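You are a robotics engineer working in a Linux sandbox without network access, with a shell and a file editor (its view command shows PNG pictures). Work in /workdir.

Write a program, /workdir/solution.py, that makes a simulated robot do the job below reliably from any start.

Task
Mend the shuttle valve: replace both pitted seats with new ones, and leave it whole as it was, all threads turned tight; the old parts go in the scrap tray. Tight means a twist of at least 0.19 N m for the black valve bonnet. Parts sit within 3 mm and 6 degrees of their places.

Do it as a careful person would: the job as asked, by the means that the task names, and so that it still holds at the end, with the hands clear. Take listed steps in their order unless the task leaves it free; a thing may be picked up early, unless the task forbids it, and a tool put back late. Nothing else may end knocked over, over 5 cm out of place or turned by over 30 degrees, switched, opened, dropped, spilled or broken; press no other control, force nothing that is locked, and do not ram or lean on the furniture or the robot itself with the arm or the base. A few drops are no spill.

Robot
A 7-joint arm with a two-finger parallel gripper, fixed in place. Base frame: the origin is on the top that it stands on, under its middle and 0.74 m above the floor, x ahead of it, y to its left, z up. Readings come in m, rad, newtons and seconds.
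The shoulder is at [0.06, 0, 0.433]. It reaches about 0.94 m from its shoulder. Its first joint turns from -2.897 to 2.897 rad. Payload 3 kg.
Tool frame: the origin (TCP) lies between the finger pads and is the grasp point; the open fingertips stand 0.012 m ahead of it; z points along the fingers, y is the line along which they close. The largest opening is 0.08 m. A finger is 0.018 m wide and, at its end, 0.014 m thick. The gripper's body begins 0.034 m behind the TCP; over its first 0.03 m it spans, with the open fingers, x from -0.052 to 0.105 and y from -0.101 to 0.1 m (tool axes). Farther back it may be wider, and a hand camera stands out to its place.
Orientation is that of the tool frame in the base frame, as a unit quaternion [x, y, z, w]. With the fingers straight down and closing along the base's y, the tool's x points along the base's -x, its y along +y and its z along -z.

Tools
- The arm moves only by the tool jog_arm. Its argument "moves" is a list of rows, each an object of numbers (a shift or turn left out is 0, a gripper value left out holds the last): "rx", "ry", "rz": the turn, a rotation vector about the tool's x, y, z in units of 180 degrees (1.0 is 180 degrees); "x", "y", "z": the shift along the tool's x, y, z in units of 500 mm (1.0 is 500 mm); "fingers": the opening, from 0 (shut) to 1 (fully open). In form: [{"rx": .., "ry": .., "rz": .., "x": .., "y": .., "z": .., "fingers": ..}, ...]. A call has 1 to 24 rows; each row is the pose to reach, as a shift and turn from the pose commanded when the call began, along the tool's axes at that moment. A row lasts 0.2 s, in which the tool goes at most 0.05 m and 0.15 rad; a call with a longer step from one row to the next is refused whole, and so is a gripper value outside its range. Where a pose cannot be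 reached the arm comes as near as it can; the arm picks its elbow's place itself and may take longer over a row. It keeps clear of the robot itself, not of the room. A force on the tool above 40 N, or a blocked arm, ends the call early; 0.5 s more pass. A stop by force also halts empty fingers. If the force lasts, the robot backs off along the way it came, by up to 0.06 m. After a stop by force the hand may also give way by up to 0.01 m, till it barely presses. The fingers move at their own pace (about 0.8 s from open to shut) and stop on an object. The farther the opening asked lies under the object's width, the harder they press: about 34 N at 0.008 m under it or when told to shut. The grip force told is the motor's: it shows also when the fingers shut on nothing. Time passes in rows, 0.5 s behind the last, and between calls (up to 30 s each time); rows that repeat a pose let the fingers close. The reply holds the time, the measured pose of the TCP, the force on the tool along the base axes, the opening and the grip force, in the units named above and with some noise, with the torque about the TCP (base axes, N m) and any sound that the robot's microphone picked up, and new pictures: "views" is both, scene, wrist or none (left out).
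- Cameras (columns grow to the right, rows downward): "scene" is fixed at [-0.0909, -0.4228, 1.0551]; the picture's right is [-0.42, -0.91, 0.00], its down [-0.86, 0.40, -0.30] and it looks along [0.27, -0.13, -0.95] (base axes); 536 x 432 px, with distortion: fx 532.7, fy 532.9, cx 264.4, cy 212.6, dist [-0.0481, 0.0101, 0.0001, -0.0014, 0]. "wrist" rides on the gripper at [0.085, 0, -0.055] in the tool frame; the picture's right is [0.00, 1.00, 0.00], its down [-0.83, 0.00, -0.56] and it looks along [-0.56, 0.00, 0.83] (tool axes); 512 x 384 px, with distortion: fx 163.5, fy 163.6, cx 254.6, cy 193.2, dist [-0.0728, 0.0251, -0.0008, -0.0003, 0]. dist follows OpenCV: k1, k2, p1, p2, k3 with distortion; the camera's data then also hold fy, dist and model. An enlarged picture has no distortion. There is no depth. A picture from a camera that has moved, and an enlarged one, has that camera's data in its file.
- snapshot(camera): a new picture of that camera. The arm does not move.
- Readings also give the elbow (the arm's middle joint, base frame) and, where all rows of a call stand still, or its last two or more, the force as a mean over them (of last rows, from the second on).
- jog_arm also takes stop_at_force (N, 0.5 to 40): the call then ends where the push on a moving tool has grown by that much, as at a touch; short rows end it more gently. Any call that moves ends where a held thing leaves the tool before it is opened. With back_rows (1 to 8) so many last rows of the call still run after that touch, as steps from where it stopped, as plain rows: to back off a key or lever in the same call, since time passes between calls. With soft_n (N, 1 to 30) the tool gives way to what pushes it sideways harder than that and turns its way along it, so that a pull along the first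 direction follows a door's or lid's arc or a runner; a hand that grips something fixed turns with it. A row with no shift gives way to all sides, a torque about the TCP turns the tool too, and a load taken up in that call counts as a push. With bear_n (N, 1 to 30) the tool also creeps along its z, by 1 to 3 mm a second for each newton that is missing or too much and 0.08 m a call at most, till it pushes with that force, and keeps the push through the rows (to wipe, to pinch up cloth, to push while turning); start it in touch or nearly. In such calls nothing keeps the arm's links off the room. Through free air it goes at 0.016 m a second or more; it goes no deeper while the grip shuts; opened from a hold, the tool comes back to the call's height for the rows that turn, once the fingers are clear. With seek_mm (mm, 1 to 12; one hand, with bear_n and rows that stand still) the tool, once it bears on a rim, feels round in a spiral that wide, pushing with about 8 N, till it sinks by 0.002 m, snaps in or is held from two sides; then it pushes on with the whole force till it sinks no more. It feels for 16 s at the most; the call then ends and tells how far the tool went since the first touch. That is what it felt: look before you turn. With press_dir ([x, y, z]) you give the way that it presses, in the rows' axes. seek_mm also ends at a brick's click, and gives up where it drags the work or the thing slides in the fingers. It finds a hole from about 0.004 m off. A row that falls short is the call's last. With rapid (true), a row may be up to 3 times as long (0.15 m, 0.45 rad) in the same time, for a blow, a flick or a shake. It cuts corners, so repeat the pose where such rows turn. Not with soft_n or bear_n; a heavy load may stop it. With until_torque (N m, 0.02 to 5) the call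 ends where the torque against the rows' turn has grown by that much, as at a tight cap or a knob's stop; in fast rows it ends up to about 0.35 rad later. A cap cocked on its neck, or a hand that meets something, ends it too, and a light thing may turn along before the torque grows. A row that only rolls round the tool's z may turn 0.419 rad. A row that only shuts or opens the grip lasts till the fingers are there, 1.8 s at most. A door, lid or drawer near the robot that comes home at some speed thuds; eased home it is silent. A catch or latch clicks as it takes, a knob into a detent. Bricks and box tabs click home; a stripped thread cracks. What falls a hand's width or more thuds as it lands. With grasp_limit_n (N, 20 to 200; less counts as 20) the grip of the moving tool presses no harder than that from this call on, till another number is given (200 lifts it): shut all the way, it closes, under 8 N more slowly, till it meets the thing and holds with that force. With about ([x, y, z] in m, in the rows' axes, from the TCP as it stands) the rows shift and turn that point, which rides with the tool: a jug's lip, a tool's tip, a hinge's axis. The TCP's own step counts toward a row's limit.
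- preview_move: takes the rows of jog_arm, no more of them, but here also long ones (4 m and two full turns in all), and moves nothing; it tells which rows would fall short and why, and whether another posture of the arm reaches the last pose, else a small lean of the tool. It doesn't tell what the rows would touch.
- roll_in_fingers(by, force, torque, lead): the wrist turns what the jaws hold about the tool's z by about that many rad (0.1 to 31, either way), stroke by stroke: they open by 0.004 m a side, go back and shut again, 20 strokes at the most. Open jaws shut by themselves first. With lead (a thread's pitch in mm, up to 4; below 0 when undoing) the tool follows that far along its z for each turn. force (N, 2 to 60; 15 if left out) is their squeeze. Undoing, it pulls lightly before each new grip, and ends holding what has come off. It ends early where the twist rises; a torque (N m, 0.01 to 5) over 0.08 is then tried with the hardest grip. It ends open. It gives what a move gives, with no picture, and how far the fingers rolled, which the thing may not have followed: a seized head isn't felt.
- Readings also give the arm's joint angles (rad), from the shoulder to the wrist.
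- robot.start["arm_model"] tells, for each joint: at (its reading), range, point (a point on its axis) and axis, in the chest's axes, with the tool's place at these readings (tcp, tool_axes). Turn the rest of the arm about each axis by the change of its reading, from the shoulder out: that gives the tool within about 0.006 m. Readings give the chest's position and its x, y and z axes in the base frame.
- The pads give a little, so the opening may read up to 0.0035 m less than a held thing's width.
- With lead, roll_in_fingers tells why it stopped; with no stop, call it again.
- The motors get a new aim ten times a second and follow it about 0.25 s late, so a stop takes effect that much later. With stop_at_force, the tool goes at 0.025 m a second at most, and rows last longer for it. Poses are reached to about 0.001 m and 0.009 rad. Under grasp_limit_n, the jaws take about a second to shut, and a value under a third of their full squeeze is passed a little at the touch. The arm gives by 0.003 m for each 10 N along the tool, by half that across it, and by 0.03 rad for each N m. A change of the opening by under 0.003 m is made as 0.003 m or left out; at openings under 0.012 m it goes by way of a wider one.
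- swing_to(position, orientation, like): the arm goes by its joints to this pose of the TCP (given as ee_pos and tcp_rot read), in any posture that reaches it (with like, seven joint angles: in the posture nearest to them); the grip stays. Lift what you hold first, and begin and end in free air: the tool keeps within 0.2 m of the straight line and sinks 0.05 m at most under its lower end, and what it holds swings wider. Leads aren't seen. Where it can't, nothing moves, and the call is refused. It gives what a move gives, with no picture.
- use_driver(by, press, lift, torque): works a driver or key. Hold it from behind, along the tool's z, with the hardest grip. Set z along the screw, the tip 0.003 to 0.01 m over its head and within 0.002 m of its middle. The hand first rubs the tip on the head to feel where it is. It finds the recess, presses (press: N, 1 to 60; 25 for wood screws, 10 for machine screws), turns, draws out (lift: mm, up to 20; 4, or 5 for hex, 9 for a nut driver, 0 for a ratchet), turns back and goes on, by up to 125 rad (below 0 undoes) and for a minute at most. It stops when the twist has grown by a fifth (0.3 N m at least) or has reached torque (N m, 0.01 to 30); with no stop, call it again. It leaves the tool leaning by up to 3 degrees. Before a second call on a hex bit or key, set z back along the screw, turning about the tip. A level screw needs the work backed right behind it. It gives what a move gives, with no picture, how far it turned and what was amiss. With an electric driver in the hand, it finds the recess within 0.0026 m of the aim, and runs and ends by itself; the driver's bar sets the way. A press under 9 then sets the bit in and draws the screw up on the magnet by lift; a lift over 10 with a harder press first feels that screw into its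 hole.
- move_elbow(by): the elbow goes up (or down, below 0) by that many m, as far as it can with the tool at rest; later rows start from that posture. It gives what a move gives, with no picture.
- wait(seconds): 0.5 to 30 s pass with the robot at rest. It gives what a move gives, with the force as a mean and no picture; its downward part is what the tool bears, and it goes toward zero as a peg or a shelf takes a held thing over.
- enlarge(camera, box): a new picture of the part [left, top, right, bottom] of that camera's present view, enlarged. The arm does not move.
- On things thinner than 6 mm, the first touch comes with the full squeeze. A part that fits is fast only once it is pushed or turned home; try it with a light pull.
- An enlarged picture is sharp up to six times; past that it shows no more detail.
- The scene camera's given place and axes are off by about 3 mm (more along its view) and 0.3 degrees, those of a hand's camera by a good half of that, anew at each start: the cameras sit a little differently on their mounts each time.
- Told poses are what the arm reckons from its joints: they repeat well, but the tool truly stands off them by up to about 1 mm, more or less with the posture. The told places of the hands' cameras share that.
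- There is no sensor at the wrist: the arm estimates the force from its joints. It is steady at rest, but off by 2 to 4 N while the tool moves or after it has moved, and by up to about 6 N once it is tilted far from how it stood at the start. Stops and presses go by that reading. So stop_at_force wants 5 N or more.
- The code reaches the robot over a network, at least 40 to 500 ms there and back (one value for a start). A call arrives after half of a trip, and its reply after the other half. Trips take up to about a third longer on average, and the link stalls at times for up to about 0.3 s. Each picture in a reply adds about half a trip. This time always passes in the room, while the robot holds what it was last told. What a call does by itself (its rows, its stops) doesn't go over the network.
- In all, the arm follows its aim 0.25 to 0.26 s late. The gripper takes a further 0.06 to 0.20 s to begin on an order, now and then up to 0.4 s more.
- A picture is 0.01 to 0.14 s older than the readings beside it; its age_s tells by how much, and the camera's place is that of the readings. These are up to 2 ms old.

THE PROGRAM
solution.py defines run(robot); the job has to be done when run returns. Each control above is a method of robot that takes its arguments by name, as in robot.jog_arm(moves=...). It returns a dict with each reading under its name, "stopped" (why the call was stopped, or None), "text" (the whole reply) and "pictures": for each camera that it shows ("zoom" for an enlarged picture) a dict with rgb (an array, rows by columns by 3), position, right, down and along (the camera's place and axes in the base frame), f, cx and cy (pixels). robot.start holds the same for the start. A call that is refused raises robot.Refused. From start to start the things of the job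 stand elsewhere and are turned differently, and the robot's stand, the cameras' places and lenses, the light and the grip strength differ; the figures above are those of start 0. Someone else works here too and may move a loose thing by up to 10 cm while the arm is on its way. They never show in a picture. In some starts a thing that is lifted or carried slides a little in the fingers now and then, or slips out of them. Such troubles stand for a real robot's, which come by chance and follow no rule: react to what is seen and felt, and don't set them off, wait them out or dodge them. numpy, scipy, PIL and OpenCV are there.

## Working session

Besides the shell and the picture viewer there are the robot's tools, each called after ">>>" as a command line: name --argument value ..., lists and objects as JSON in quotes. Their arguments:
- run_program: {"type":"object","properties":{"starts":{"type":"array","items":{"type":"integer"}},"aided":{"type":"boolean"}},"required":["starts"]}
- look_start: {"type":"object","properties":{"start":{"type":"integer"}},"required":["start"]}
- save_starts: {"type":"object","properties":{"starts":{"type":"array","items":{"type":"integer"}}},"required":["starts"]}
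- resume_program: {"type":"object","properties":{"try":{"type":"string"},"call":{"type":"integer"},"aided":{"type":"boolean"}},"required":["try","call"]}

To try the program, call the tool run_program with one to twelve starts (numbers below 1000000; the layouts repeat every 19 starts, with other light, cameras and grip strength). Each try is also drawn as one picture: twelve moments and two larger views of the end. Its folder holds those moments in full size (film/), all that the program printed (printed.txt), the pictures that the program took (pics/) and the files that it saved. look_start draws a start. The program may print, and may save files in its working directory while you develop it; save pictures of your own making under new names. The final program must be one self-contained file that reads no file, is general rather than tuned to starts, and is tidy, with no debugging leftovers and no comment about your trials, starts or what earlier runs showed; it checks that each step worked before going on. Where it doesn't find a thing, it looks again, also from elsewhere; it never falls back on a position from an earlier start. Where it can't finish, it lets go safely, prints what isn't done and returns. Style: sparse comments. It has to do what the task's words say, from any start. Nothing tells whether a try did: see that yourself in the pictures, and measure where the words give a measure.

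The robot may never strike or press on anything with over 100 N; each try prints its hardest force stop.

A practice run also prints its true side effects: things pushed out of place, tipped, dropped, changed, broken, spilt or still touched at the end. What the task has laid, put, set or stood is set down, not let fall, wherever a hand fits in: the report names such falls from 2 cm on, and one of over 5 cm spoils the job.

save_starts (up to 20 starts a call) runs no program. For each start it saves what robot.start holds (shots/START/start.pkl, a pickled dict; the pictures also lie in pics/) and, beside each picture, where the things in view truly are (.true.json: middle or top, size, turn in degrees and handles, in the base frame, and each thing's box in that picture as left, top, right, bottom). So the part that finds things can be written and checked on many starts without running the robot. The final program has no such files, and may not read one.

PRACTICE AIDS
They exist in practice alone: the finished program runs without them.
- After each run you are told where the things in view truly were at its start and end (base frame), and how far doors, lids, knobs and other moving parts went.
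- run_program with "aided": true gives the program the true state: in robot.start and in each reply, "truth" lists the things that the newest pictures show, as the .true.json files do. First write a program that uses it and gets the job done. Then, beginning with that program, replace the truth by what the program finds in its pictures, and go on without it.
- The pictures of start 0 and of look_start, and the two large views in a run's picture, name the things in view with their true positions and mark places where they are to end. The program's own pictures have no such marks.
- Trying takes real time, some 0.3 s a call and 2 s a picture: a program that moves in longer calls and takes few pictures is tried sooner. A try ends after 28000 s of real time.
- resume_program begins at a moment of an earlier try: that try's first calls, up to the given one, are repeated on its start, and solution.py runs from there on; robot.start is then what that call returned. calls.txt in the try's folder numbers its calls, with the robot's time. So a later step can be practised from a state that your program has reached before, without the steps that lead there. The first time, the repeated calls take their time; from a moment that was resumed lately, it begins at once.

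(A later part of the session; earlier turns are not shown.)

```bash
cd /workdir && cat src/g_bench.py
```

```text
class Thing:
    """A loose part: its pose if known, its last place, the places where it was sought, and the grasps that failed."""

    def __init__(self, name, part, colour):
        self.name, self.part, self.colour = name, part, colour
        self.pose = self.last = None
        self.sought, self.misses = [], 0


def colour_name(picture, pose):
    def pixels(points):
        covered = picture.rgb[silhouette(picture, points, 0)]
        return covered + 8 if len(covered) else np.ones((1, 3))

    body = pixels(pose.outline())
    red, green, blue = np.median(body, 0)
    if pose.part is BONNET:
        cap = np.median(pixels(pose.world(np.vstack([ring(0.008, 0.085), ring(0.008, 0.093)]))), 0)
        return "black and red" if cap[0] > 1.5 * max(cap[1], red) else "other"
    if np.percentile(body[:, 1] ** 2 / body[:, 0] / body[:, 2], 80) > 1.35:
        return "brass"
    return "brown" if green > 1.2 * blue and red > 1.25 * green else "grey" if red < 1.4 * green else "other"


def postures(part, point):
    """The part on that point in each way that it may stand, lean or lie."""
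    rings = [(0, 6), (90, 30)] if part is BONNET else [(0, 1), (25, 8), (48, 14), (70, 18), (90, 12)]
    whole = {0: math.pi / 3, 90: math.tau if part is BONNET else math.pi}
    return [resting(part, point, whole.get(tilt, math.tau) * i / count, math.radians(tilt))
            for tilt, count in rings for i in range(count)]


class Bench:
    """What is known of the things on the bench, and the looks that keep it true."""

    def __init__(self, arm, eyes):
        self.arm, self.eyes = arm, eyes
        self.bonnet = Thing("bonnet", BONNET, "black and red")
        self.shuttle = Thing("shuttle", SHUTTLE, "brass")
        self.old = [Thing(f"old {level} seat", SEAT, "brown") for level in ("lower", "upper")]
        self.new = [Thing(f"new {level} seat", SEAT, "grey") for level in ("lower", "upper")]
        self.things = [self.bonnet, self.shuttle, *self.old, *self.new]
        self.body = self.neck = self.holder = self.tray = None
        self.ground, self.doubted = [np.zeros(3)], set()
        scene = eyes.scene
        self.centre = scene.position - scene.axes[2] * scene.position[2] / scene.axes[2, 2]

    def note(self, thing, pose):
        thing.pose = pose
        self.arm.room.pop(thing.name, None)
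        if pose is not None:
            thing.last = pose.base
            self.arm.room[thing.name] = Solid.post(pose.middle, apart(pose.outline(), pose.middle).max(), pose.peak)

    def note_fixture(self, name, pose):
        for i, (corners, _, top) in enumerate(pose.part.prisms):
            self.arm.room[name, i] = Solid.box(pose.foot, pose.yaw, *np.sort(corners, 0)[[0, -1]].T, top)
        return pose

    def note_valve(self, body):
        self.body, self.neck = self.note_fixture("valve", body), Pose(NECK, body.at(BODY_TOP), body.axes)
        self.arm.room["ports"] = Solid.box(body.foot, body.yaw, (-0.061, 0.061), (-0.012, 0.012), 0.048)
        self.arm.room["clamps"] = Solid.box(body.foot, body.yaw, (-0.068, 0.068), (-0.019, 0.019), 0.022)
        self.arm.room["neck"] = Solid.post(body.foot, NECK.radius, self.neck.peak)

    def note_tray(self, pose):
        carried = [thing for thing in self.things if self.tray and thing.pose and self.in_tray(thing.pose)]
        for thing in carried:
            turn = rot_z(math.remainder(pose.yaw - self.tray.yaw, math.pi))
            self.note(thing, thing.pose.moved(pose.foot - self.tray.foot, turn, self.tray.foot))
        self.tray = self.note_fixture("tray", pose)

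    def stacked(self, point):
        """The names of the loose things that stand in line with that point."""
        return [thing.name for thing in self.things if thing.pose and apart(thing.pose.middle, point) < 0.006]

    def in_tray(self, pose):
        return (np.abs(self.tray.local(pose.middle)) < (0.062, 0.042, 0.025)).all()

    def on_bench(self, pose):
        return pose.base[2] < 0.02 and not self.in_tray(pose) and apart(pose.middle, self.holder.foot) > 0.01

    def poses(self):
        return list(filter(None, [self.body, self.neck, self.holder, self.tray, *(thing.pose for thing in self.things)]))

    def screens(self, pose):
        """What may hide a part at that pose."""
        near = [p for p in self.poses() if apart(p.foot, pose.foot) < 0.13
                and not (p.part is pose.part and (p.part.radius > 0.025 or np.linalg.norm(p.middle - pose.middle) < 0.015))]
        return near + [self.eyes.fingers()] + ([self.arm.held] if self.arm.load else [])

    def shows(self, pose, position, axes):
        """Whether the camera has a free line to the part when the hand stands so."""
        line = np.linspace(pose.middle, position + axes @ self.eyes.mount, 60)[3:]
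        own = self.stacked(pose.middle)
        return all(solid.distance(line).min() > 0 for name, solid in self.arm.room.items() if name not in own)

    def settle(self, picture, pose, reach):
        """The pose that fits best near this one, turned about the upright."""
        step = min(0.0025 / apart(pose.outline(), pose.middle).max(), 0.11)
        turns = span(0.45 if pose.part is BONNET or pose.askew else 0.2 * bool(pose.part.prisms), step)
        freedoms = ANY_WAY if pose.askew else ON_LEVEL
        return match(picture, [pose.turned(a) for a in turns], reach, freedoms, self.screens(pose))

    def sight(self, pose, reach=0.004):
        """Look at a part that should be near that pose; gives its pose or None."""
        picture = self.eyes.zoom(pose.middle, pose.part.size + reach + 0.006)
        found = self.settle(picture, pose, reach)
        return None if not found.sure else self.landed(found, picture) if found.lying else found

    def look_at_load(self):
        """Measure how the held part sits in the fingers; it may have slid or tipped."""
        arm = self.arm
        pose, (x, y, z) = arm.held.moved(-0.005 * UP), arm.axes.T
        picture = self.eyes.zoom(pose.middle, pose.part.size + 0.015)
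        freedoms = shifting(0.001 * x, 0.0004 * y, 0.002 * z) + turning(0.03 * y, 0.005 * x, 0.005 * z)
        for reach, turns in ((0.016, span(0.4, 0.1)), (0.003, span(0.06, 0.03))):
            guesses = [pose.moved(0.0, Rotation.from_rotvec(a * y).as_matrix(), pose.middle) for a in turns]
            pose = match(picture, guesses, reach, freedoms, [self.eyes.fingers()], ways=(x, z))
        if pose.sure:
            arm.hold(pose)

    def is_bare(self, point):
        picture = self.eyes.zoom(point, 0.045)
        disc = silhouette(picture, point + ring(0.032, 0), 0) & ~silhouette(picture, self.arm.held.outline(), 10)
        return (picture.contrast(2.0)[disc] > 0.1).sum() <= 0.01 * disc.sum()

    def free_spots(self, shunned):
        """Roomy points of the bench between the things that stand on it, the handiest first."""
        hull = ConvexHull(np.array(self.ground)[:, :2]).equations
        points = grid(span(0.9, 0.01), span(0.9, 0.01), [0.0])
        points = points[((points[:, :2] @ hull[:, :2].T + hull[:, 2]).max(1) < 0) & (apart(points, shunned) > 0.05)]
        free = np.min([solid.distance(points + 0.003 * UP) for name, solid in self.arm.room.items() if name != "bench"], 0)
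        radius = apart(points, self.arm.kin.shoulder)
        merit = np.minimum(free, 0.13) - 0.1 * apart(points, self.body.foot) - np.abs(radius - np.clip(radius, 0.4, 0.62)) / 2
        spots = []
        for point in points[np.argsort(-merit)][free[np.argsort(-merit)] > 0.045]:
            if len(spots) < 8 and all(apart(point, spot) > 0.04 for spot in spots):
                spots.append(point)
        return spots

    def overviews(self, near, height=0.34):
        """Wide pictures from over that point, and then from elsewhere."""
        arm = self.arm
        plans = [(near, 0, 0, height), (near, 0, 1.5, height), (near, 0, -1.5, height)] if near is not None else []
        plans += [(self.centre, aside, turn, 0.4) for turn in (0, 1.2, -1.2) for aside in (-0.25, 0.25)]
        for point, aside, turn, z in plans:
            azimuth, radius = arm.kin.azimuth(point) + aside, np.clip(apart(point, arm.kin.shoulder), 0.4, 0.62)
            place = flat(arm.kin.shoulder, z) + radius * rot_z(azimuth)[:, 0]
            ways = arm.stances(lambda axes: [place], arm.shape(), [azimuth + math.pi + turn], (0.45, 0.3, 0.15, 0))
            if ways:
                arm.travel(place, ways[0][1])
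                yield self.eyes.overview()

    def find_fixture(self, name, part, marks, near, views=()):
        views = list(views)
        for view in self.overviews(near):
            views.append(view)
            for score, place, yaw in likely_places(views, marks, self.centre, 2):
                seen = self.sight(Pose(part, place, rot_z(yaw)), 0.02) if score > 0.4 else None
                if seen:
                    return seen
        raise Trouble(f"the {name} is not to be seen")

    def find_tray(self):
        self.note_tray(self.sight(self.tray, 0.015) or self.find_fixture("tray", TRAY, TRAY_MARKS, self.tray.foot))

    def survey(self):
        arm, eyes = self.arm, self.eyes
        views, calibrated = [Overview(eyes.scene, np.zeros(eyes.scene.rgb.shape[:2], bool))], False
        arm.room["leaflet"] = Solid.level(LEAFLET_TOP[1] + 0.005)
        for view in self.overviews(None):
            views.append(view)
            calibrated = calibrated or eyes.calibrate()
            if len(views) > 2:
                support, place, yaw = fit_leaflet(views, likely_places(views, LEAFLET_MARKS, self.centre, 6))
                if support > 0.32 and calibrated:
                    break
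        if support > 0.25:
            face = (*unit(np.array([0, -LEAFLET_TOP[1], LEAFLET_TOP[0]])), 0.005)
            arm.room["leaflet"] = Solid.box(place, yaw, (-LEAFLET_HALF - 0.005, LEAFLET_HALF + 0.005),
                                            (-0.005, LEAFLET_DEPTH + 0.005), LEAFLET_TOP[1], [face])
        else:
            raise Trouble("the leaflet that stands in the arm's way is not to be made out")
        valve, tray = (likely_places(views, marks, self.centre, 1)[0][1] for marks in (VALVE_MARKS, TRAY_MARKS))
        self.note(self.bonnet, Pose(BONNET, flat(valve, BODY_TOP)))
        self.note_valve(self.find_fixture("valve", BODY, VALVE_MARKS, valve, views))
        self.note(self.bonnet, Pose(BONNET, self.neck.foot, self.body.axes))
        for thing, z in ((self.old[0], LOWER_SEAT_FOOT), (self.shuttle, SHUTTLE_FOOT), (self.old[1], UPPER_SEAT_FOOT)):
            self.note(thing, Pose(thing.part, flat(self.neck.foot, z)))
        holder = Pose(HOLDER, self.body.world(HOLDER_PLACE), self.body.axes)
        self.holder = self.note_fixture("holder", self.sight(holder, 0.02) or holder)
        self.note_tray(self.find_fixture("tray", TRAY, TRAY_MARKS, tray, views))
        for seat in self.new:
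            seat.last = self.holder.foot
            self.note(seat, self.search(seat))
            seat.sought.clear()
        self.ground += [self.body.foot, self.holder.foot, self.tray.foot, *(seat.last for seat in self.new)]

    def candidates(self, view, thing):
        """Points where the thing may rest, the likeliest first."""
        known = np.any([silhouette(view.picture, pose.outline()) for pose in self.poses()], 0)
        ranked = []
        for mask, price in ((~known, 0.0), (known, 0.25)):
            points, strength = view.spots(0.012, mask)
            rays = np.linspace(points, view.picture.position, 40)
            free = np.all([self.arm.room[name].distance(rays).min(0) > 0.008 for name in ("leaflet", "stand")], 0)
            free &= apart(points, self.arm.kin.shoulder) < 0.92
            cost = price + apart(points, thing.last) - np.minimum(strength, 0.15)
            cost += 0.2 * sum(apart(points, point) < 0.03 for point in thing.sought)
            ranked += zip(cost[free], points[free])
        found = [flat(point) for _, point in sorted(ranked, key=lambda item: item[0])[:14]]
        on_valve = [flat(self.neck.foot, z) for z in (LOWER_SEAT_FOOT, UPPER_SEAT_FOOT)]
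        if apart(thing.last, self.neck.foot) < 0.1:
            return found[:2] + on_valve + [flat(thing.last)] + found[2:]
        return found[:3] + [flat(thing.last)] + found[3:] + on_valve[:1]

    def identify(self, thing, point, reach):
        """Look whether the thing rests near that point in any posture; gives its likeliest pose or None."""
        part = thing.part

        def taken(points):
            twins = [other.pose.middle for other in self.things if other.pose and other.part is part and other is not thing]
            return sum((np.linalg.norm(points - middle, axis=-1) < 0.01 for middle in twins),
                       buried(points, [self.body, self.holder, self.tray], 0.003)) > 0

        guesses = postures(part, point)
        picture = self.eyes.zoom(guesses[0].middle, reach + 0.6 * part.height + 0.004)
        pose = match(picture, guesses, reach, ANY_WAY, self.screens(guesses[0]), keep=8, taken=taken)
        if pose.tilt > math.pi / 2 and part is not BONNET:
            pose = pose.flipped()
        if not pose.askew:
            pose = resting(part, pose.base, pose.yaw)
        pose = self.landed(self.settle(picture, self.landed(pose, picture), 0.004), picture)
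        free = not taken(np.vstack([pose.middle, pose.outline()])).any()
        return pose if free and pose.support > 0.3 and colour_name(picture, pose) == thing.colour else None

    def landed(self, pose, picture):
        """The pose, moved along the line of sight onto the bench or the tray's floor if it is that low."""
        ray, level = pose.middle - picture.position, TRAY_FLOOR * self.in_tray(pose)
        return pose.moved(ray * (level - pose.base[2]) / ray[2]) if pose.base[2] < level + 0.005 else pose

    def glimpses(self, view, thing):
        """The two likeliest poses of the thing as seen from high up; places already tried count for less."""
        def merit(pose):
            return pose.support - 0.15 * np.any([apart(pose.middle, point) < 0.02 for point in thing.sought])

        poses = []
        for point in self.candidates(view, thing):
            poses += filter(None, [self.identify(thing, point, 0.05 if thing.part is BONNET or point[2] > 0 else 0.02)])
            if poses and merit(poses[-1]) > 0.5:
                break
        return sorted(poses, key=merit, reverse=True)[:2]

    def inspect(self, thing, pose):
        """The thing's pose as seen from close by, if the camera gets a free line to it."""
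        arm = self.arm
        for height in (0.08, 0.15):
            hover = flat(pose.middle, max(pose.peak, 0.05) + height)
            for _, stance in arm.stances(lambda axes: [hover], arm.shape(), leans=(0, 0.3, 0.6)):
                if self.shows(pose, hover, stance.axes):
                    arm.travel(hover, stance)
                    seen = self.identify(thing, pose.base, 0.012)
                    return seen if seen and seen.sure else None
        return pose if pose.sure else None

    def search(self, thing):
        """Find a thing whose place is not known; a weak likeness counts only if further looks show no better."""
        found = []
        for count, view in enumerate(self.overviews(thing.last)):
            for glimpse in self.glimpses(view, thing):
                thing.sought.append(glimpse.middle)
                found += filter(None, [self.inspect(thing, glimpse)])
                if found and found[-1].support > 0.5:
                    return found[-1]
            if found and count >= 2:
                return max(found, key=lambda pose: pose.support)
        raise Trouble(f"the {thing.name} is not to be seen")

    def doubt(self, point):
        self.doubted |= {thing for thing in self.things if thing.pose and apart(thing.pose.middle, point) < 0.12}

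    def lids(self, thing):
        """The loose things that rest on this one or enclose it."""
        return [other for other in self.things if other.pose.peak > thing.pose.peak
                and apart(other.pose.middle, thing.pose.middle) < 0.016]

    def review(self):
        """Find the things that are lost, and look again at those in doubt as soon as they show."""
        while True:
            lost = [thing for thing in self.things if not thing.pose]
            due = lost or [thing for thing in self.things if thing in self.doubted and not self.lids(thing)]
            if not due:
                return
            self.arm.fingers(FULL_OPEN)
            self.doubted.discard(due[0])
            self.note(due[0], self.search(due[0]) if lost else self.inspect(due[0], due[0].pose))
```

```bash
cd /workdir && cat src/a_head.py src/e_parts.py
```

```text
"""Mend the shuttle valve: open it, swap both seats, close it and turn it tight."""
import collections
import contextlib
import itertools
import math

import cv2
import numpy as np
from scipy import ndimage
from scipy.spatial import ConvexHull
from scipy.spatial.transform import Rotation

UP = np.array([0.0, 0.0, 1.0])
TIP = 0.012
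FULL_OPEN = 0.08
CARRY_HEIGHT = 0.11
YAWS = np.radians(np.arange(0, 360, 10))


class Trouble(Exception):
    """A step did not work."""


class Lost(Trouble):
    """The held part has left the fingers."""

    def __init__(self, where):
        super().__init__("a part slipped out of the fingers")
        self.where = where


def wrap(angle):
    return (angle + math.pi) % math.tau - math.pi


def unit(v):
    return v / np.maximum(np.linalg.norm(v, axis=-1, keepdims=True), 1e-12)


def rot_z(angle):
    angle = np.asarray(angle, float)
    m = np.zeros(angle.shape + (3, 3))
    m[..., 0, 0] = m[..., 1, 1] = np.cos(angle)
    m[..., 1, 0] = np.sin(angle)
    m[..., 0, 1] = -m[..., 1, 0]
    m[..., 2, 2] = 1
    return m


def rot_y(angle):
    return rot_z(angle)[..., [1, 2, 0], :][..., [1, 2, 0]]


def tool_axes(yaw, lean=0.0):
    """Fingers down, the camera's side towards yaw; a positive lean raises that side."""
    return rot_z(yaw + math.pi) @ rot_y(math.pi + lean)


def grid(*axes):
    return np.stack(np.meshgrid(*axes, indexing="ij"), -1).reshape(-1, len(axes))


def span(reach, step):
    count = math.ceil(reach / step)
    return np.arange(-count, count + 1) * step


def ring(radius, z, count=24):
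    a = np.arange(count) * math.tau / count
    return np.stack([radius * np.cos(a), radius * np.sin(a), np.full(count, z)], -1)


def flat(point, z=0.0):
    return np.array([point[0], point[1], z])


def apart(a, b):
    return np.linalg.norm(np.asarray(a)[..., :2] - np.asarray(b)[..., :2], axis=-1)


def rectangle(half_x, half_y, x=0, y=0):
    return [(x - half_x, y - half_y), (x + half_x, y - half_y), (x + half_x, y + half_y), (x - half_x, y + half_y)]


SEAT = Part(outer=[(10.85, 0), (11.85, 1), (11.85, 20.9), (10.85, 22)],
            inner=[(6.85, 0), (5.35, 1.6), (5.35, 20.4), (6.85, 22)],
            bands=[(11.75, 9.4), (11.75, 12.2)])
SHUTTLE = Part(outer=[(3.3, 0), (4.8, 2), (4.8, 13), (9.3, 13), (9.9, 13.7), (9.9, 25.6), (9.3, 26.3), (4.8, 26.3),
                      (4.8, 37.3), (3.3, 39.3)])
BONNET = Part(outer=[(20, 0), (20, 12), (17, 17), (17, 63), (10.5, 77), (10.5, 92), (9.5, 93)],
              prisms=[(ring(20.8, 0, 6)[:, :2], 63.8, 76.3)])
NECK = Part(outer=[(16.3, 1.5), (16.3, 10.5), (15.2, 12.5)], inner=[(12.3, 1), (12.3, 11), (13, 12.5)])
BODY = Part(prisms=[(rectangle(70, 40), 0, 8), (rectangle(40, 30), 8, 54)])
HOLDER = Part(inner=[(5.5, 5), (5.5, 15), (6.5, 16)], prisms=[(rectangle(22, 18), 0, 16)])
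TRAY = Part(prisms=[(rectangle(70, 2, y=48), 4, 28), (rectangle(70, 2, y=-48), 4, 28), (rectangle(2, 46, x=68), 4, 28),
                    (rectangle(2, 46, x=-68), 4, 28), (rectangle(70, 50), 0, 4)], enough=0.3)

HOLDER_PLACE = (-0.18, -0.01, 0.0)
LEAFLET_HALF, LEAFLET_TOP, LEAFLET_DEPTH = 0.21, (0.14, 0.265), 0.193
BODY_TOP, TRAY_FLOOR, HOLDER_FLOOR = 0.054, 0.004, 0.005
LOWER_SEAT_FOOT, SHUTTLE_FOOT, UPPER_SEAT_FOOT, LOOSE_BONNET_FOOT = 0.058, 0.067, 0.093, 0.060
PITCH, STROKE, MOST_STROKES = 0.0015, math.tau / 3, 21

# A grip: the part's width there, and the TCP's height over its foot.
Grip = collections.namedtuple("Grip", "width height")
SEAT_TOP, BONNET_HEX = Grip(0.024, 0.0225), Grip(0.036, 0.068)
GRIPS = {SEAT: Grip(0.024, 0.015), SHUTTLE: Grip(0.0096, 0.0393), BONNET: BONNET_HEX}
RAISING_GRIPS = {SEAT: Grip(0.024, 0.012), SHUTTLE: Grip(0.02, 0.0265), BONNET: Grip(0.037, 0.07)}
```

```bash
cd /workdir && cat src/h_job.py
```

```text
# Where a part goes: the place of its foot, the height of the rim that it passes, the poses that show the line
# to it, and how far it settles by its own weight.
Socket = collections.namedtuple("Socket", "foot rim guides drop", defaults=[0.0])


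# A planned grasp: the part's pose and the grip on it, the stance, the fingertips' lowest height and their opening.
Grasp = collections.namedtuple("Grasp", "pose grip stance floor opening")


def grip_point(pose, grip, axes, floor):
    """Where the TCP goes for that grip, the fingertips clear of the floor and the palm clear of the part."""
    reach = TIP * abs(axes[2, 2]) + 0.009 * abs(axes[2, 0])
    point = pose.at(grip.height if pose.askew else grip.height + reach - TIP)
    point = flat(point, max(point[2], floor + reach + 0.0015))
    return point + axes[:, 2] * min(((pose.outline() - point) @ axes[:, 2]).min() + 0.03, 0)


def above(point, floor):
    """The point, raised till what rests on that floor hangs clear of the things about."""
    return point + max(CARRY_HEIGHT - floor, 0.09) * UP


class Hand:
    """Picks, carries and sets down."""

    def __init__(self, arm, bench):
        self.arm, self.bench, self.holding = arm, bench, None

    def best_grasp(self, thing, options, lifts=(0.0,)):
        """The best grasp among the options (pose, grip, yaw, leans), as low and as wide open as there is room for."""
        for lift, play in [(0.0, 0.02)] + [(lift, 0.008) for lift in lifts]:
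            found = []
            for pose, grip, yaw, leans in options:
                across, floor = rot_z(yaw)[:, 1], max(pose.base[2], 0) + lift
                width = np.ptp(pose.outline() @ across) if pose.askew else grip.width

                def points(axes):
                    point = grip_point(pose, grip, axes, floor)
                    return [point, above(point, floor)]

                for cost, stance in self.arm.stances(points, hand_shape(width + play), [yaw], leans, [thing.name])[:1]:
                    cost += 20 * abs(leans[0]) * (not pose.askew)
                    cost += 5 * (not self.bench.shows(pose, flat(pose.middle, pose.peak + 0.03), stance.axes))
                    found.append((cost, Grasp(pose, grip, stance, floor, width + play)))
            if found:
                return sorted(found, key=lambda item: item[0])[thing.misses % len(found)][1]
        return None

    def upright_grasp(self, thing, grip):
        yaws = thing.pose.yaw + YAWS[::6] if thing.part is BONNET else YAWS
        options = ([(thing.pose, grip, yaw, leans) for yaw in yaws] for leans in ((0,), (-0.15, 0.15, 0.3), (0.45, -0.3, 0.6)))
        return next(filter(None, (self.best_grasp(thing, option, (0.0, 0.008)) for option in options)), None)

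    def raising_grasp(self, thing, pose):
        """A grasp with the hand leaning along a fallen part, so that it can turn the part upright."""
        ends = (pose, pose.flipped()) if pose.tilt > 1.3 and pose.part is not BONNET else (pose,)
        options = [(end, RAISING_GRIPS[pose.part], end.yaw + math.pi, min(end.tilt, 0.74) - np.array([0, 0.06, 0.12]))
                   for end in ends]
        return self.best_grasp(thing, options)

    def clearing_grasp(self, thing):
        """Any grasp of a fallen part: by its flanks or its ends, and askew if need be, as the jaws square it up."""
        pose, part = thing.pose, thing.part
        waist = Grip(2 * np.interp(part.height / 2, *part.outer.T[::-1]), part.height / 2)
        grips = [(waist, side) for side in (0, math.pi)]
        if pose.tilt > 1.3 and part is not BONNET:
            grips += [(Grip(part.height, part.height / 2), side) for side in (-math.pi / 2, math.pi / 2)]
        lifts = np.array([0, 0.35, 0.65, 0.95]) * min(part.radius, 0.012)
        for skews, leans in itertools.product(((0,), (-0.25, 0.25), (-0.5, 0.5)), ((0, 0.2, -0.2), (0.4, -0.36, 0.6, 0.75))):
            options = [(pose, grip, pose.yaw + side + skew, leans) for grip, side in grips for skew in skews]
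            grasp = self.best_grasp(thing, options, lifts)
            if grasp:
                return grasp
        return None

    def any_grasp(self, thing, for_neck=False):
        if thing.pose.askew:
            return self.clearing_grasp(thing)
        in_neck = apart(thing.pose.middle, self.bench.neck.foot) < 0.006 and thing.pose.foot[2] < self.bench.neck.peak
        return self.upright_grasp(thing, SEAT_TOP if thing.part is SEAT and (in_neck or for_neck) else GRIPS[thing.part])

    def pick(self, thing, grasp):
        """Grip the thing and lift it; tells whether it was there to be gripped."""
        arm, bench = self.arm, self.bench
        if not grasp or thing.misses > 6:
            raise Trouble(f"the hand cannot get at the {thing.name}")
        pose, grip, stance, floor, opening = grasp
        hover, top = above(grip_point(pose, grip, stance.axes, floor), floor), pose.peak
        arm.fingers(max(opening, grip.width + 0.02))
        arm.travel(hover, stance)
        for reach, height in ((0.015, hover[2]), (0.004, top + 0.03)):
            if pose:
                arm.glide(flat(grip_point(pose, grip, stance.axes, floor), height))
                pose = bench.sight(pose, reach) if bench.shows(pose, arm.position, arm.axes) else pose
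        if pose:
            axes = stance.turned(wrap(pose.yaw - grasp.pose.yaw) * (pose.askew or thing.part is BONNET)).axes
            point = grip_point(pose, grip, axes, floor)
            arm.opening = opening
            arm.glide(flat(point, top + 0.02), axes)
            goal = arm.aim + flat(point - arm.position, point[2] - arm.aim[2])
            if arm.feel(goal, step=0.003) or arm.position[2] < goal[2] + 0.002:
                arm.fingers(0.0)
                if arm.grips(grip.width):
                    self.lift(thing, pose.turned(math.remainder(arm.yaw - pose.yaw, math.pi / 2) * pose.askew))
                    return True
                arm.fingers(opening)
        arm.glide(flat(arm.aim, hover[2]))
        bench.note(thing, None)
        thing.misses += 1
        return False

    def lift(self, thing, pose):
        arm = self.arm
        across = arm.axes[:, 1]
        pose = pose.flipped() if pose.axis @ arm.axes[:, 2] > 0 and pose.part is not BONNET else pose
        arm.hold(pose.moved(across * (across @ (arm.position - pose.middle))))
        self.holding, thing.misses = thing, 0
        self.bench.note(thing, None)
        clear = above(arm.aim, pose.base[2])
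        if not arm.feel(arm.aim + 0.015 * UP, force=12):
            raise Trouble(f"the {thing.name} is stuck")
        arm.glide(clear, step=0.012)

    def hand_place(self, point, axes):
        """Where the TCP is when the load, held with these axes, rests on that point."""
        return point - self.arm.load.moved(0.0, axes).base

    def ways_to_put(self, point, leans, **options):
        def points(axes):
            place = self.hand_place(point, axes)
            return [place, above(place, point[2])]

        return self.arm.stances(points, hand_shape(self.arm.width + 0.014), leans=leans, **options)

    def upright_lean(self):
        x, _, z = self.arm.load.axis
        lean = math.atan2(x, -z)
        return lean if abs(lean) > 0.015 else 0.0

    def carry(self, point, stance):
        self.arm.travel(above(self.hand_place(point, stance.axes), point[2]), stance)

    def bottom(self):
        held = self.arm.held
        return held.foot if held.tilt < 0.06 else held.base

    def lower(self, point, rim, slack=0.004, seek=False):
        """Bring the load down past the rim's height onto that point; tells whether it got there."""
        arm = self.arm
        arm.glide(arm.aim + flat(point, rim + 0.008) - self.bottom(), step=0.012)
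        goal = arm.aim + point - self.bottom()
        if arm.feel(goal + 0.0025 * UP, step=0.002):
            arm.move(goal - 0.0003 * UP, step=0.0007, stop_at_force=6)
        elif seek and point[2] + 0.002 < self.bottom()[2] < rim + 0.002:
            arm.seek()
        return self.bottom()[2] < point[2] + slack

    def let_go(self, thing, point):
        """Open, rise, and look whether the thing rests on that point."""
        arm, held = self.arm, self.arm.held
        pose = resting(thing.part, point, held.yaw, math.pi / 2 if held.lying else 0.0)
        arm.load, thing.last = None, point
        arm.fingers(arm.width + 0.014)
        arm.glide(flat(arm.aim, max(pose.peak + 0.035, arm.aim[2] + 0.02)), step=0.012)
        self.bench.note(thing, self.bench.sight(pose, 0.012 if held.askew else 0.008))
        arm.glide(above(flat(arm.aim, pose.peak), point[2]))

    def ways_aside(self, thing, point):
        """Stances that stand the load on that point or, failing that, lay it there ready for raising."""
        upright = math.pi / 2 if abs(self.arm.load.axis[1]) > 0.7 else self.upright_lean()
        if abs(upright) < 0.39:
            return self.ways_to_put(point, [upright])
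        if thing.part is SEAT and abs(upright) < 0.98:
            leans = [math.copysign(lean, upright) for lean in (0.39, 0.33, 0.27) if abs(upright) - lean < 0.62]
            return self.ways_to_put(point, leans)
        level = np.clip(upright - math.copysign(math.pi / 2, upright), -0.36, 0.7)

        def handy(stance):
            lying = resting(thing.part, point, self.arm.load.moved(0.0, stance.axes).yaw, math.pi / 2)
            return self.raising_grasp(thing, lying)

        return itertools.islice((way for way in self.ways_to_put(point, [level]) if handy(way[1])), 1)

    def set_aside(self, thing):
        """Put the held thing on a free spot of the bench."""
        for point in self.bench.free_spots(thing.last):
            for _, stance in itertools.islice(self.ways_aside(thing, point), 1):
                self.carry(point, stance)
                self.bench.look_at_load()
                if self.bench.is_bare(point):
                    if self.lower(point, 0.012, 0.0025):
                        return self.let_go(thing, point)
                    self.arm.glide(above(self.arm.aim, self.bottom()[2]))
        raise Trouble(f"there is no free place for the {thing.name}")

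    def insert(self, thing, socket):
        """Put the held thing upright into or onto its socket."""
        arm, bench = self.arm, self.bench
        foot, misses = socket.foot, 0
        for _ in range(6):
            ways = self.ways_to_put(foot, [self.upright_lean()], ignore=bench.stacked(foot))
            if not ways:
                raise Trouble(f"the {thing.name} cannot be brought to its place")
            self.carry(foot, ways[4 * misses % len(ways)][1])
            arm.glide(arm.aim + flat(foot, socket.rim + 0.03) - arm.held.foot)
            bench.look_at_load()
            if arm.held.tilt < 0.035:
                seen = next(filter(None, (bench.sight(guide, 0.006) for guide in socket.guides)), None)
                if seen and self.lower(flat(seen.foot, foot[2] + socket.drop), socket.rim, seek=True):
                    return self.let_go(thing, flat(seen.foot, foot[2]))
                misses += 1
            arm.glide(above(arm.aim, self.bottom()[2]), step=0.012)
        raise Trouble(f"the {thing.name} would not go into its place")

    def tray_spot(self):
        """The handiest free point of the tray's floor, in the tray's frame, and the stance for it."""
        tray, shoulder, options = self.bench.tray, self.arm.kin.shoulder, []
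        taken = [thing.pose.middle for thing in self.bench.things if thing.pose]
        spots = [p for p in grid(span(0.048, 0.012), span(0.028, 0.014), [TRAY_FLOOR, TRAY_FLOOR + 0.012])
                 if apart(taken, tray.world(p)).min() > 0.028]

        def awkwardness(spot):
            radius = apart(tray.world(spot), shoulder)
            return abs(radius - np.clip(radius, 0.4, 0.65)) + 0.5 * abs(spot[1]) + abs(abs(spot[0]) - 0.03) / 4 + 50 * spot[2]

        for spot in sorted(spots, key=awkwardness):
            found = self.ways_to_put(tray.world(spot), (0, 0.15, -0.15, 0.3, 0.45, 0.6, 0.75), yaws=tray.yaw + YAWS[::3])
            if options and spot[2] > options[0][1][2]:
                break
            options += [(cost, spot, stance) for cost, stance in found[:1]]
            if len(options) > 5 or (options and options[-1][0] < 2):
                break
        if not options:
            raise Trouble("there is no room in the tray")
        return min(options, key=lambda option: option[0])[1:]

    def discard(self, thing):
        """Set the held thing down in the tray."""
        bench = self.bench
        for _ in range(5):
            (spot, stance), planned = self.tray_spot(), bench.tray
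            self.carry(planned.world(spot), stance)
            here = self.arm.aim
            bench.look_at_load()
            bench.find_tray()
            if apart(bench.tray.outline(), planned.outline()).max() < 0.006 and np.allclose(here, self.arm.aim):
                point = bench.tray.world(spot)
                if self.lower(point, bench.tray.peak):
                    return self.let_go(thing, flat(point, TRAY_FLOOR))
                self.arm.glide(above(self.arm.aim, self.bottom()[2]))
        raise Trouble(f"the {thing.name} cannot be put in the tray")

    def withdraw(self):
        """Put down what is held, open the fingers and lift the hand clear."""
        arm = self.arm
        with contextlib.suppress(Trouble):
            if arm.load and arm.feel(above(arm.aim, self.bottom()[2]), force=12):
                self.set_aside(self.holding)
        with contextlib.suppress(Trouble):
            if arm.load:
                arm.move(arm.aim - self.bottom()[2] * UP, step=0.002, stop_at_force=6)
        arm.load = None
        with contextlib.suppress(Trouble):
            if arm.opening < arm.gap - 0.002:
                arm.fingers(min(arm.gap + 0.014, FULL_OPEN), grasp_limit_n=200)
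            arm.feel(flat(arm.aim, max(arm.aim[2], 0.2)), force=12)


class Spanner:
    """Turns the bonnet by its flats, stroke by stroke."""

    def __init__(self, arm, bench):
        self.arm, self.bench = arm, bench

    def reach(self, side):
        """Lower the open fingers round the flats, at that end of a stroke; tells whether the bonnet was there."""
        arm, bench = self.arm, self.bench
        pose = bench.bonnet.pose
        point = pose.at(BONNET_HEX.height)
        middle = arm.stance(lambda axes: [point, point + 0.08 * UP], hand_shape(0.056), yaws=pose.yaw + YAWS[::6],
                            turns=(0, -1.3, 1.3), ignore=bench.stacked(point))
        stance = middle.turned(side * STROKE / 2)
        arm.fingers(0.056)
        arm.travel(pose.top + 0.06 * UP, stance)
        for reach in (0.012, 0.004):
            pose = bench.sight(pose, reach)
            bench.note(bench.bonnet, pose)
            if not pose:
                return False
            arm.glide(pose.top + 0.025 * UP, stance.turned(math.remainder(pose.yaw - stance.yaw, math.pi / 3)).axes)
        if not arm.feel(pose.at(BONNET_HEX.height), step=0.003):
            raise Trouble("the fingers do not pass the bonnet")
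        return True

    def turn(self, angle):
        """Turn the bonnet, and follow its thread as far as that goes."""
        arm, bonnet = self.arm, self.bench.bonnet
        height = bonnet.pose.foot[2]
        rise = (np.clip(height + angle / math.tau * PITCH, BODY_TOP, LOOSE_BONNET_FOOT) - height) * UP
        self.bench.note(bonnet, bonnet.pose.moved(rise).turned(angle))
        arm.glide(arm.aim + rise, rot_z(angle) @ arm.aim_axes)

    def grip(self, after_turning=0.0, **options):
        arm = self.arm
        turns = np.linspace(0, after_turning, 7) if after_turning else []
        path = [(arm.aim, rot_z(turn) @ arm.aim_axes, 0.054) for turn in (*turns, after_turning)]
        if not arm.play(path + [(*path[-1][:2], 0.0)], **options) or not arm.grips(BONNET_HEX.width):
            raise Trouble("the fingers do not hold the bonnet")

    def unscrew(self):
        """Turn the bonnet till it comes away at a light pull; gives its pose in the fingers."""
        arm = self.arm
        self.grip()
        for _ in range(MOST_STROKES):
            loose = self.bench.bonnet.pose.foot[2] > LOOSE_BONNET_FOOT - 0.0003
            self.turn(STROKE)
            if loose:
                rest, height = arm.aim, arm.position[2]
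                if arm.move(rest + 0.004 * UP, step=0.001) and arm.position[2] > height + 0.0025:
                    return Pose(BONNET, arm.position - BONNET_HEX.height * UP, rot_z(arm.yaw))
                arm.glide(rest)
            self.grip(-STROKE)
        raise Trouble("the bonnet does not come off")

    def screw_down(self):
        """Turn till the flats wedge the jaws apart, which takes well over the twist asked."""
        arm = self.arm
        self.grip(grasp_limit_n=20)
        flats = arm.gap
        for _ in range(MOST_STROKES):
            pieces = 1 if self.bench.bonnet.pose.foot[2] > BODY_TOP + 0.0012 else 14
            for _ in range(pieces):
                self.turn(-STROKE / pieces)
                if arm.gap > flats + 0.0012:
                    return
            self.grip(STROKE)
        raise Trouble("the bonnet does not get tight")


# A goal: what it is, a test whether it is met, and a step towards it.
Goal = collections.namedtuple("Goal", "words met step")


class Job:
    def __init__(self, robot):
        self.arm = Arm(robot)
        self.bench = Bench(self.arm, Eyes(robot, self.arm))
        self.hand, self.spanner = Hand(self.arm, self.bench), Spanner(self.arm, self.bench)
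        self.task, self.tight = "finding the things", False

    def achieve(self, goals):
        """Work at the first goal that is not met, finding lost things again, till all are met."""
        bench, troubles = self.bench, collections.Counter()
        for _ in range(12 * len(goals)):
            try:
                bench.review()
                goal = next((goal for goal in goals if not goal.met()), None)
                if not goal:
                    return
                self.task = goal.words
                goal.step()
            except Lost as lost:
                self.hand.holding.last = flat(lost.where)
                self.hand.withdraw()
                bench.doubt(lost.where)
            except Trouble:
                troubles[self.task] += 1
                if troubles[self.task] > 2:
                    raise
                self.hand.withdraw()
                bench.doubt(bench.neck.foot)
        raise Trouble("the parts do not stay in their places")

    def off_valve(self, thing):
        return apart(thing.pose.middle, self.bench.neck.foot) > 0.09

    def on_valve(self, thing, z):
        return not thing.pose.askew and np.linalg.norm(thing.pose.foot - flat(self.bench.neck.foot, z)) < 0.004

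    def take(self, thing, grasp):
        """Pick the thing up, or first move what is in the way; tells whether the thing is held."""
        bench = self.bench
        others = bench.lids(thing)
        if not grasp and not others:
            others = [other for other in bench.things if other is not thing and bench.on_bench(other.pose)
                      and apart(other.pose.middle, thing.pose.middle) < 0.05 + other.pose.peak]
        if not others:
            return self.hand.pick(thing, grasp)
        other = max(others, key=lambda other: other.pose.peak)
        if self.hand.pick(other, self.hand.any_grasp(other)):
            self.hand.set_aside(other)
        return False

    def bonnet_off(self):
        bench, hand, bonnet = self.bench, self.hand, self.bench.bonnet

        def step():
            if apart(bonnet.pose.middle, bench.neck.foot) > 0.015 or bonnet.pose.askew:
                if self.take(bonnet, hand.any_grasp(bonnet)):
                    hand.set_aside(bonnet)
            elif self.spanner.reach(-1):
                bench.note_valve(bench.body.moved(flat(bonnet.pose.foot - bench.body.foot)))
                hand.lift(bonnet, self.spanner.unscrew())
                hand.set_aside(bonnet)

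        return Goal("taking the bonnet off", lambda: self.off_valve(bonnet), step)

    def shuttle_out(self):
        hand, shuttle, holder = self.hand, self.bench.shuttle, self.bench.holder

        def step():
            askew = shuttle.pose.askew
            if not self.take(shuttle, hand.any_grasp(shuttle)):
                return
            if askew:
                hand.set_aside(shuttle)
            else:
                hand.insert(shuttle, Socket(holder.at(HOLDER_FLOOR), holder.peak, [holder]))

        return Goal("taking the shuttle out", lambda: self.off_valve(shuttle), step)

    def scrapped(self, seat):
        def step():
            if self.take(seat, self.hand.any_grasp(seat)):
                self.hand.discard(seat)

        return Goal(f"putting the {seat.name} in the tray", lambda: self.bench.in_tray(seat.pose), step)

    def fitted(self, thing, z, under=None):
        hand, neck = self.hand, self.bench.neck

        def step():
            raising = thing.pose.askew and hand.raising_grasp(thing, thing.pose)
            direct = not thing.pose.askew or (raising and thing.part is not SEAT and thing.pose.base[2] < BODY_TOP)
            if not self.take(thing, raising or hand.any_grasp(thing, for_neck=not under)):
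                return
            base = under.pose if under else neck
            if not direct:
                hand.set_aside(thing)
            elif thing.part is BONNET:
                hand.insert(thing, Socket(flat(neck.foot, z), base.peak, [neck, base], drop=0.002))
            else:
                hand.insert(thing, Socket(flat(neck.foot, z), base.peak, [base]))

        return Goal(f"fitting the {thing.name}", lambda: self.on_valve(thing, z), step)

    def tightened(self):
        arm, bench = self.arm, self.bench

        def step():
            if not self.spanner.reach(1):
                return
            loose = bench.bonnet.pose
            self.spanner.screw_down()
            shut = Pose(BONNET, flat(loose.foot, BODY_TOP), rot_z(arm.yaw))
            arm.fingers(0.056, grasp_limit_n=200)
            arm.glide(arm.aim + 0.055 * UP)
            bench.note(bench.bonnet, bench.sight(shut))
            self.tight = bench.bonnet.pose is not None and bench.bonnet.pose.foot[2] < BODY_TOP + 0.002
            arm.glide(arm.aim + 0.05 * UP)

        return Goal("turning the bonnet tight", lambda: self.tight, step)

    def mend(self):
        bench = self.bench
        bench.survey()
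        (old_lower, old_upper), (lower, upper) = bench.old, bench.new
        self.achieve([self.bonnet_off(), self.scrapped(old_upper), self.shuttle_out(), self.scrapped(old_lower)])
        self.achieve([self.fitted(lower, LOWER_SEAT_FOOT), self.fitted(bench.shuttle, SHUTTLE_FOOT, lower),
                      self.fitted(upper, UPPER_SEAT_FOOT, bench.shuttle), self.fitted(bench.bonnet, LOOSE_BONNET_FOOT, upper)])
        self.achieve([self.tightened()])
        bench.doubt(bench.tray.foot)
        self.achieve([self.scrapped(old_upper), self.scrapped(old_lower)])


def run(robot):
    job = Job(robot)
    try:
        job.mend()
        print("The valve is mended.")
    except (Trouble, robot.Refused) as trouble:
        print(f"Not done, from {job.task} on: {trouble}.")
        with contextlib.suppress(robot.Refused):
            job.hand.withdraw()
```

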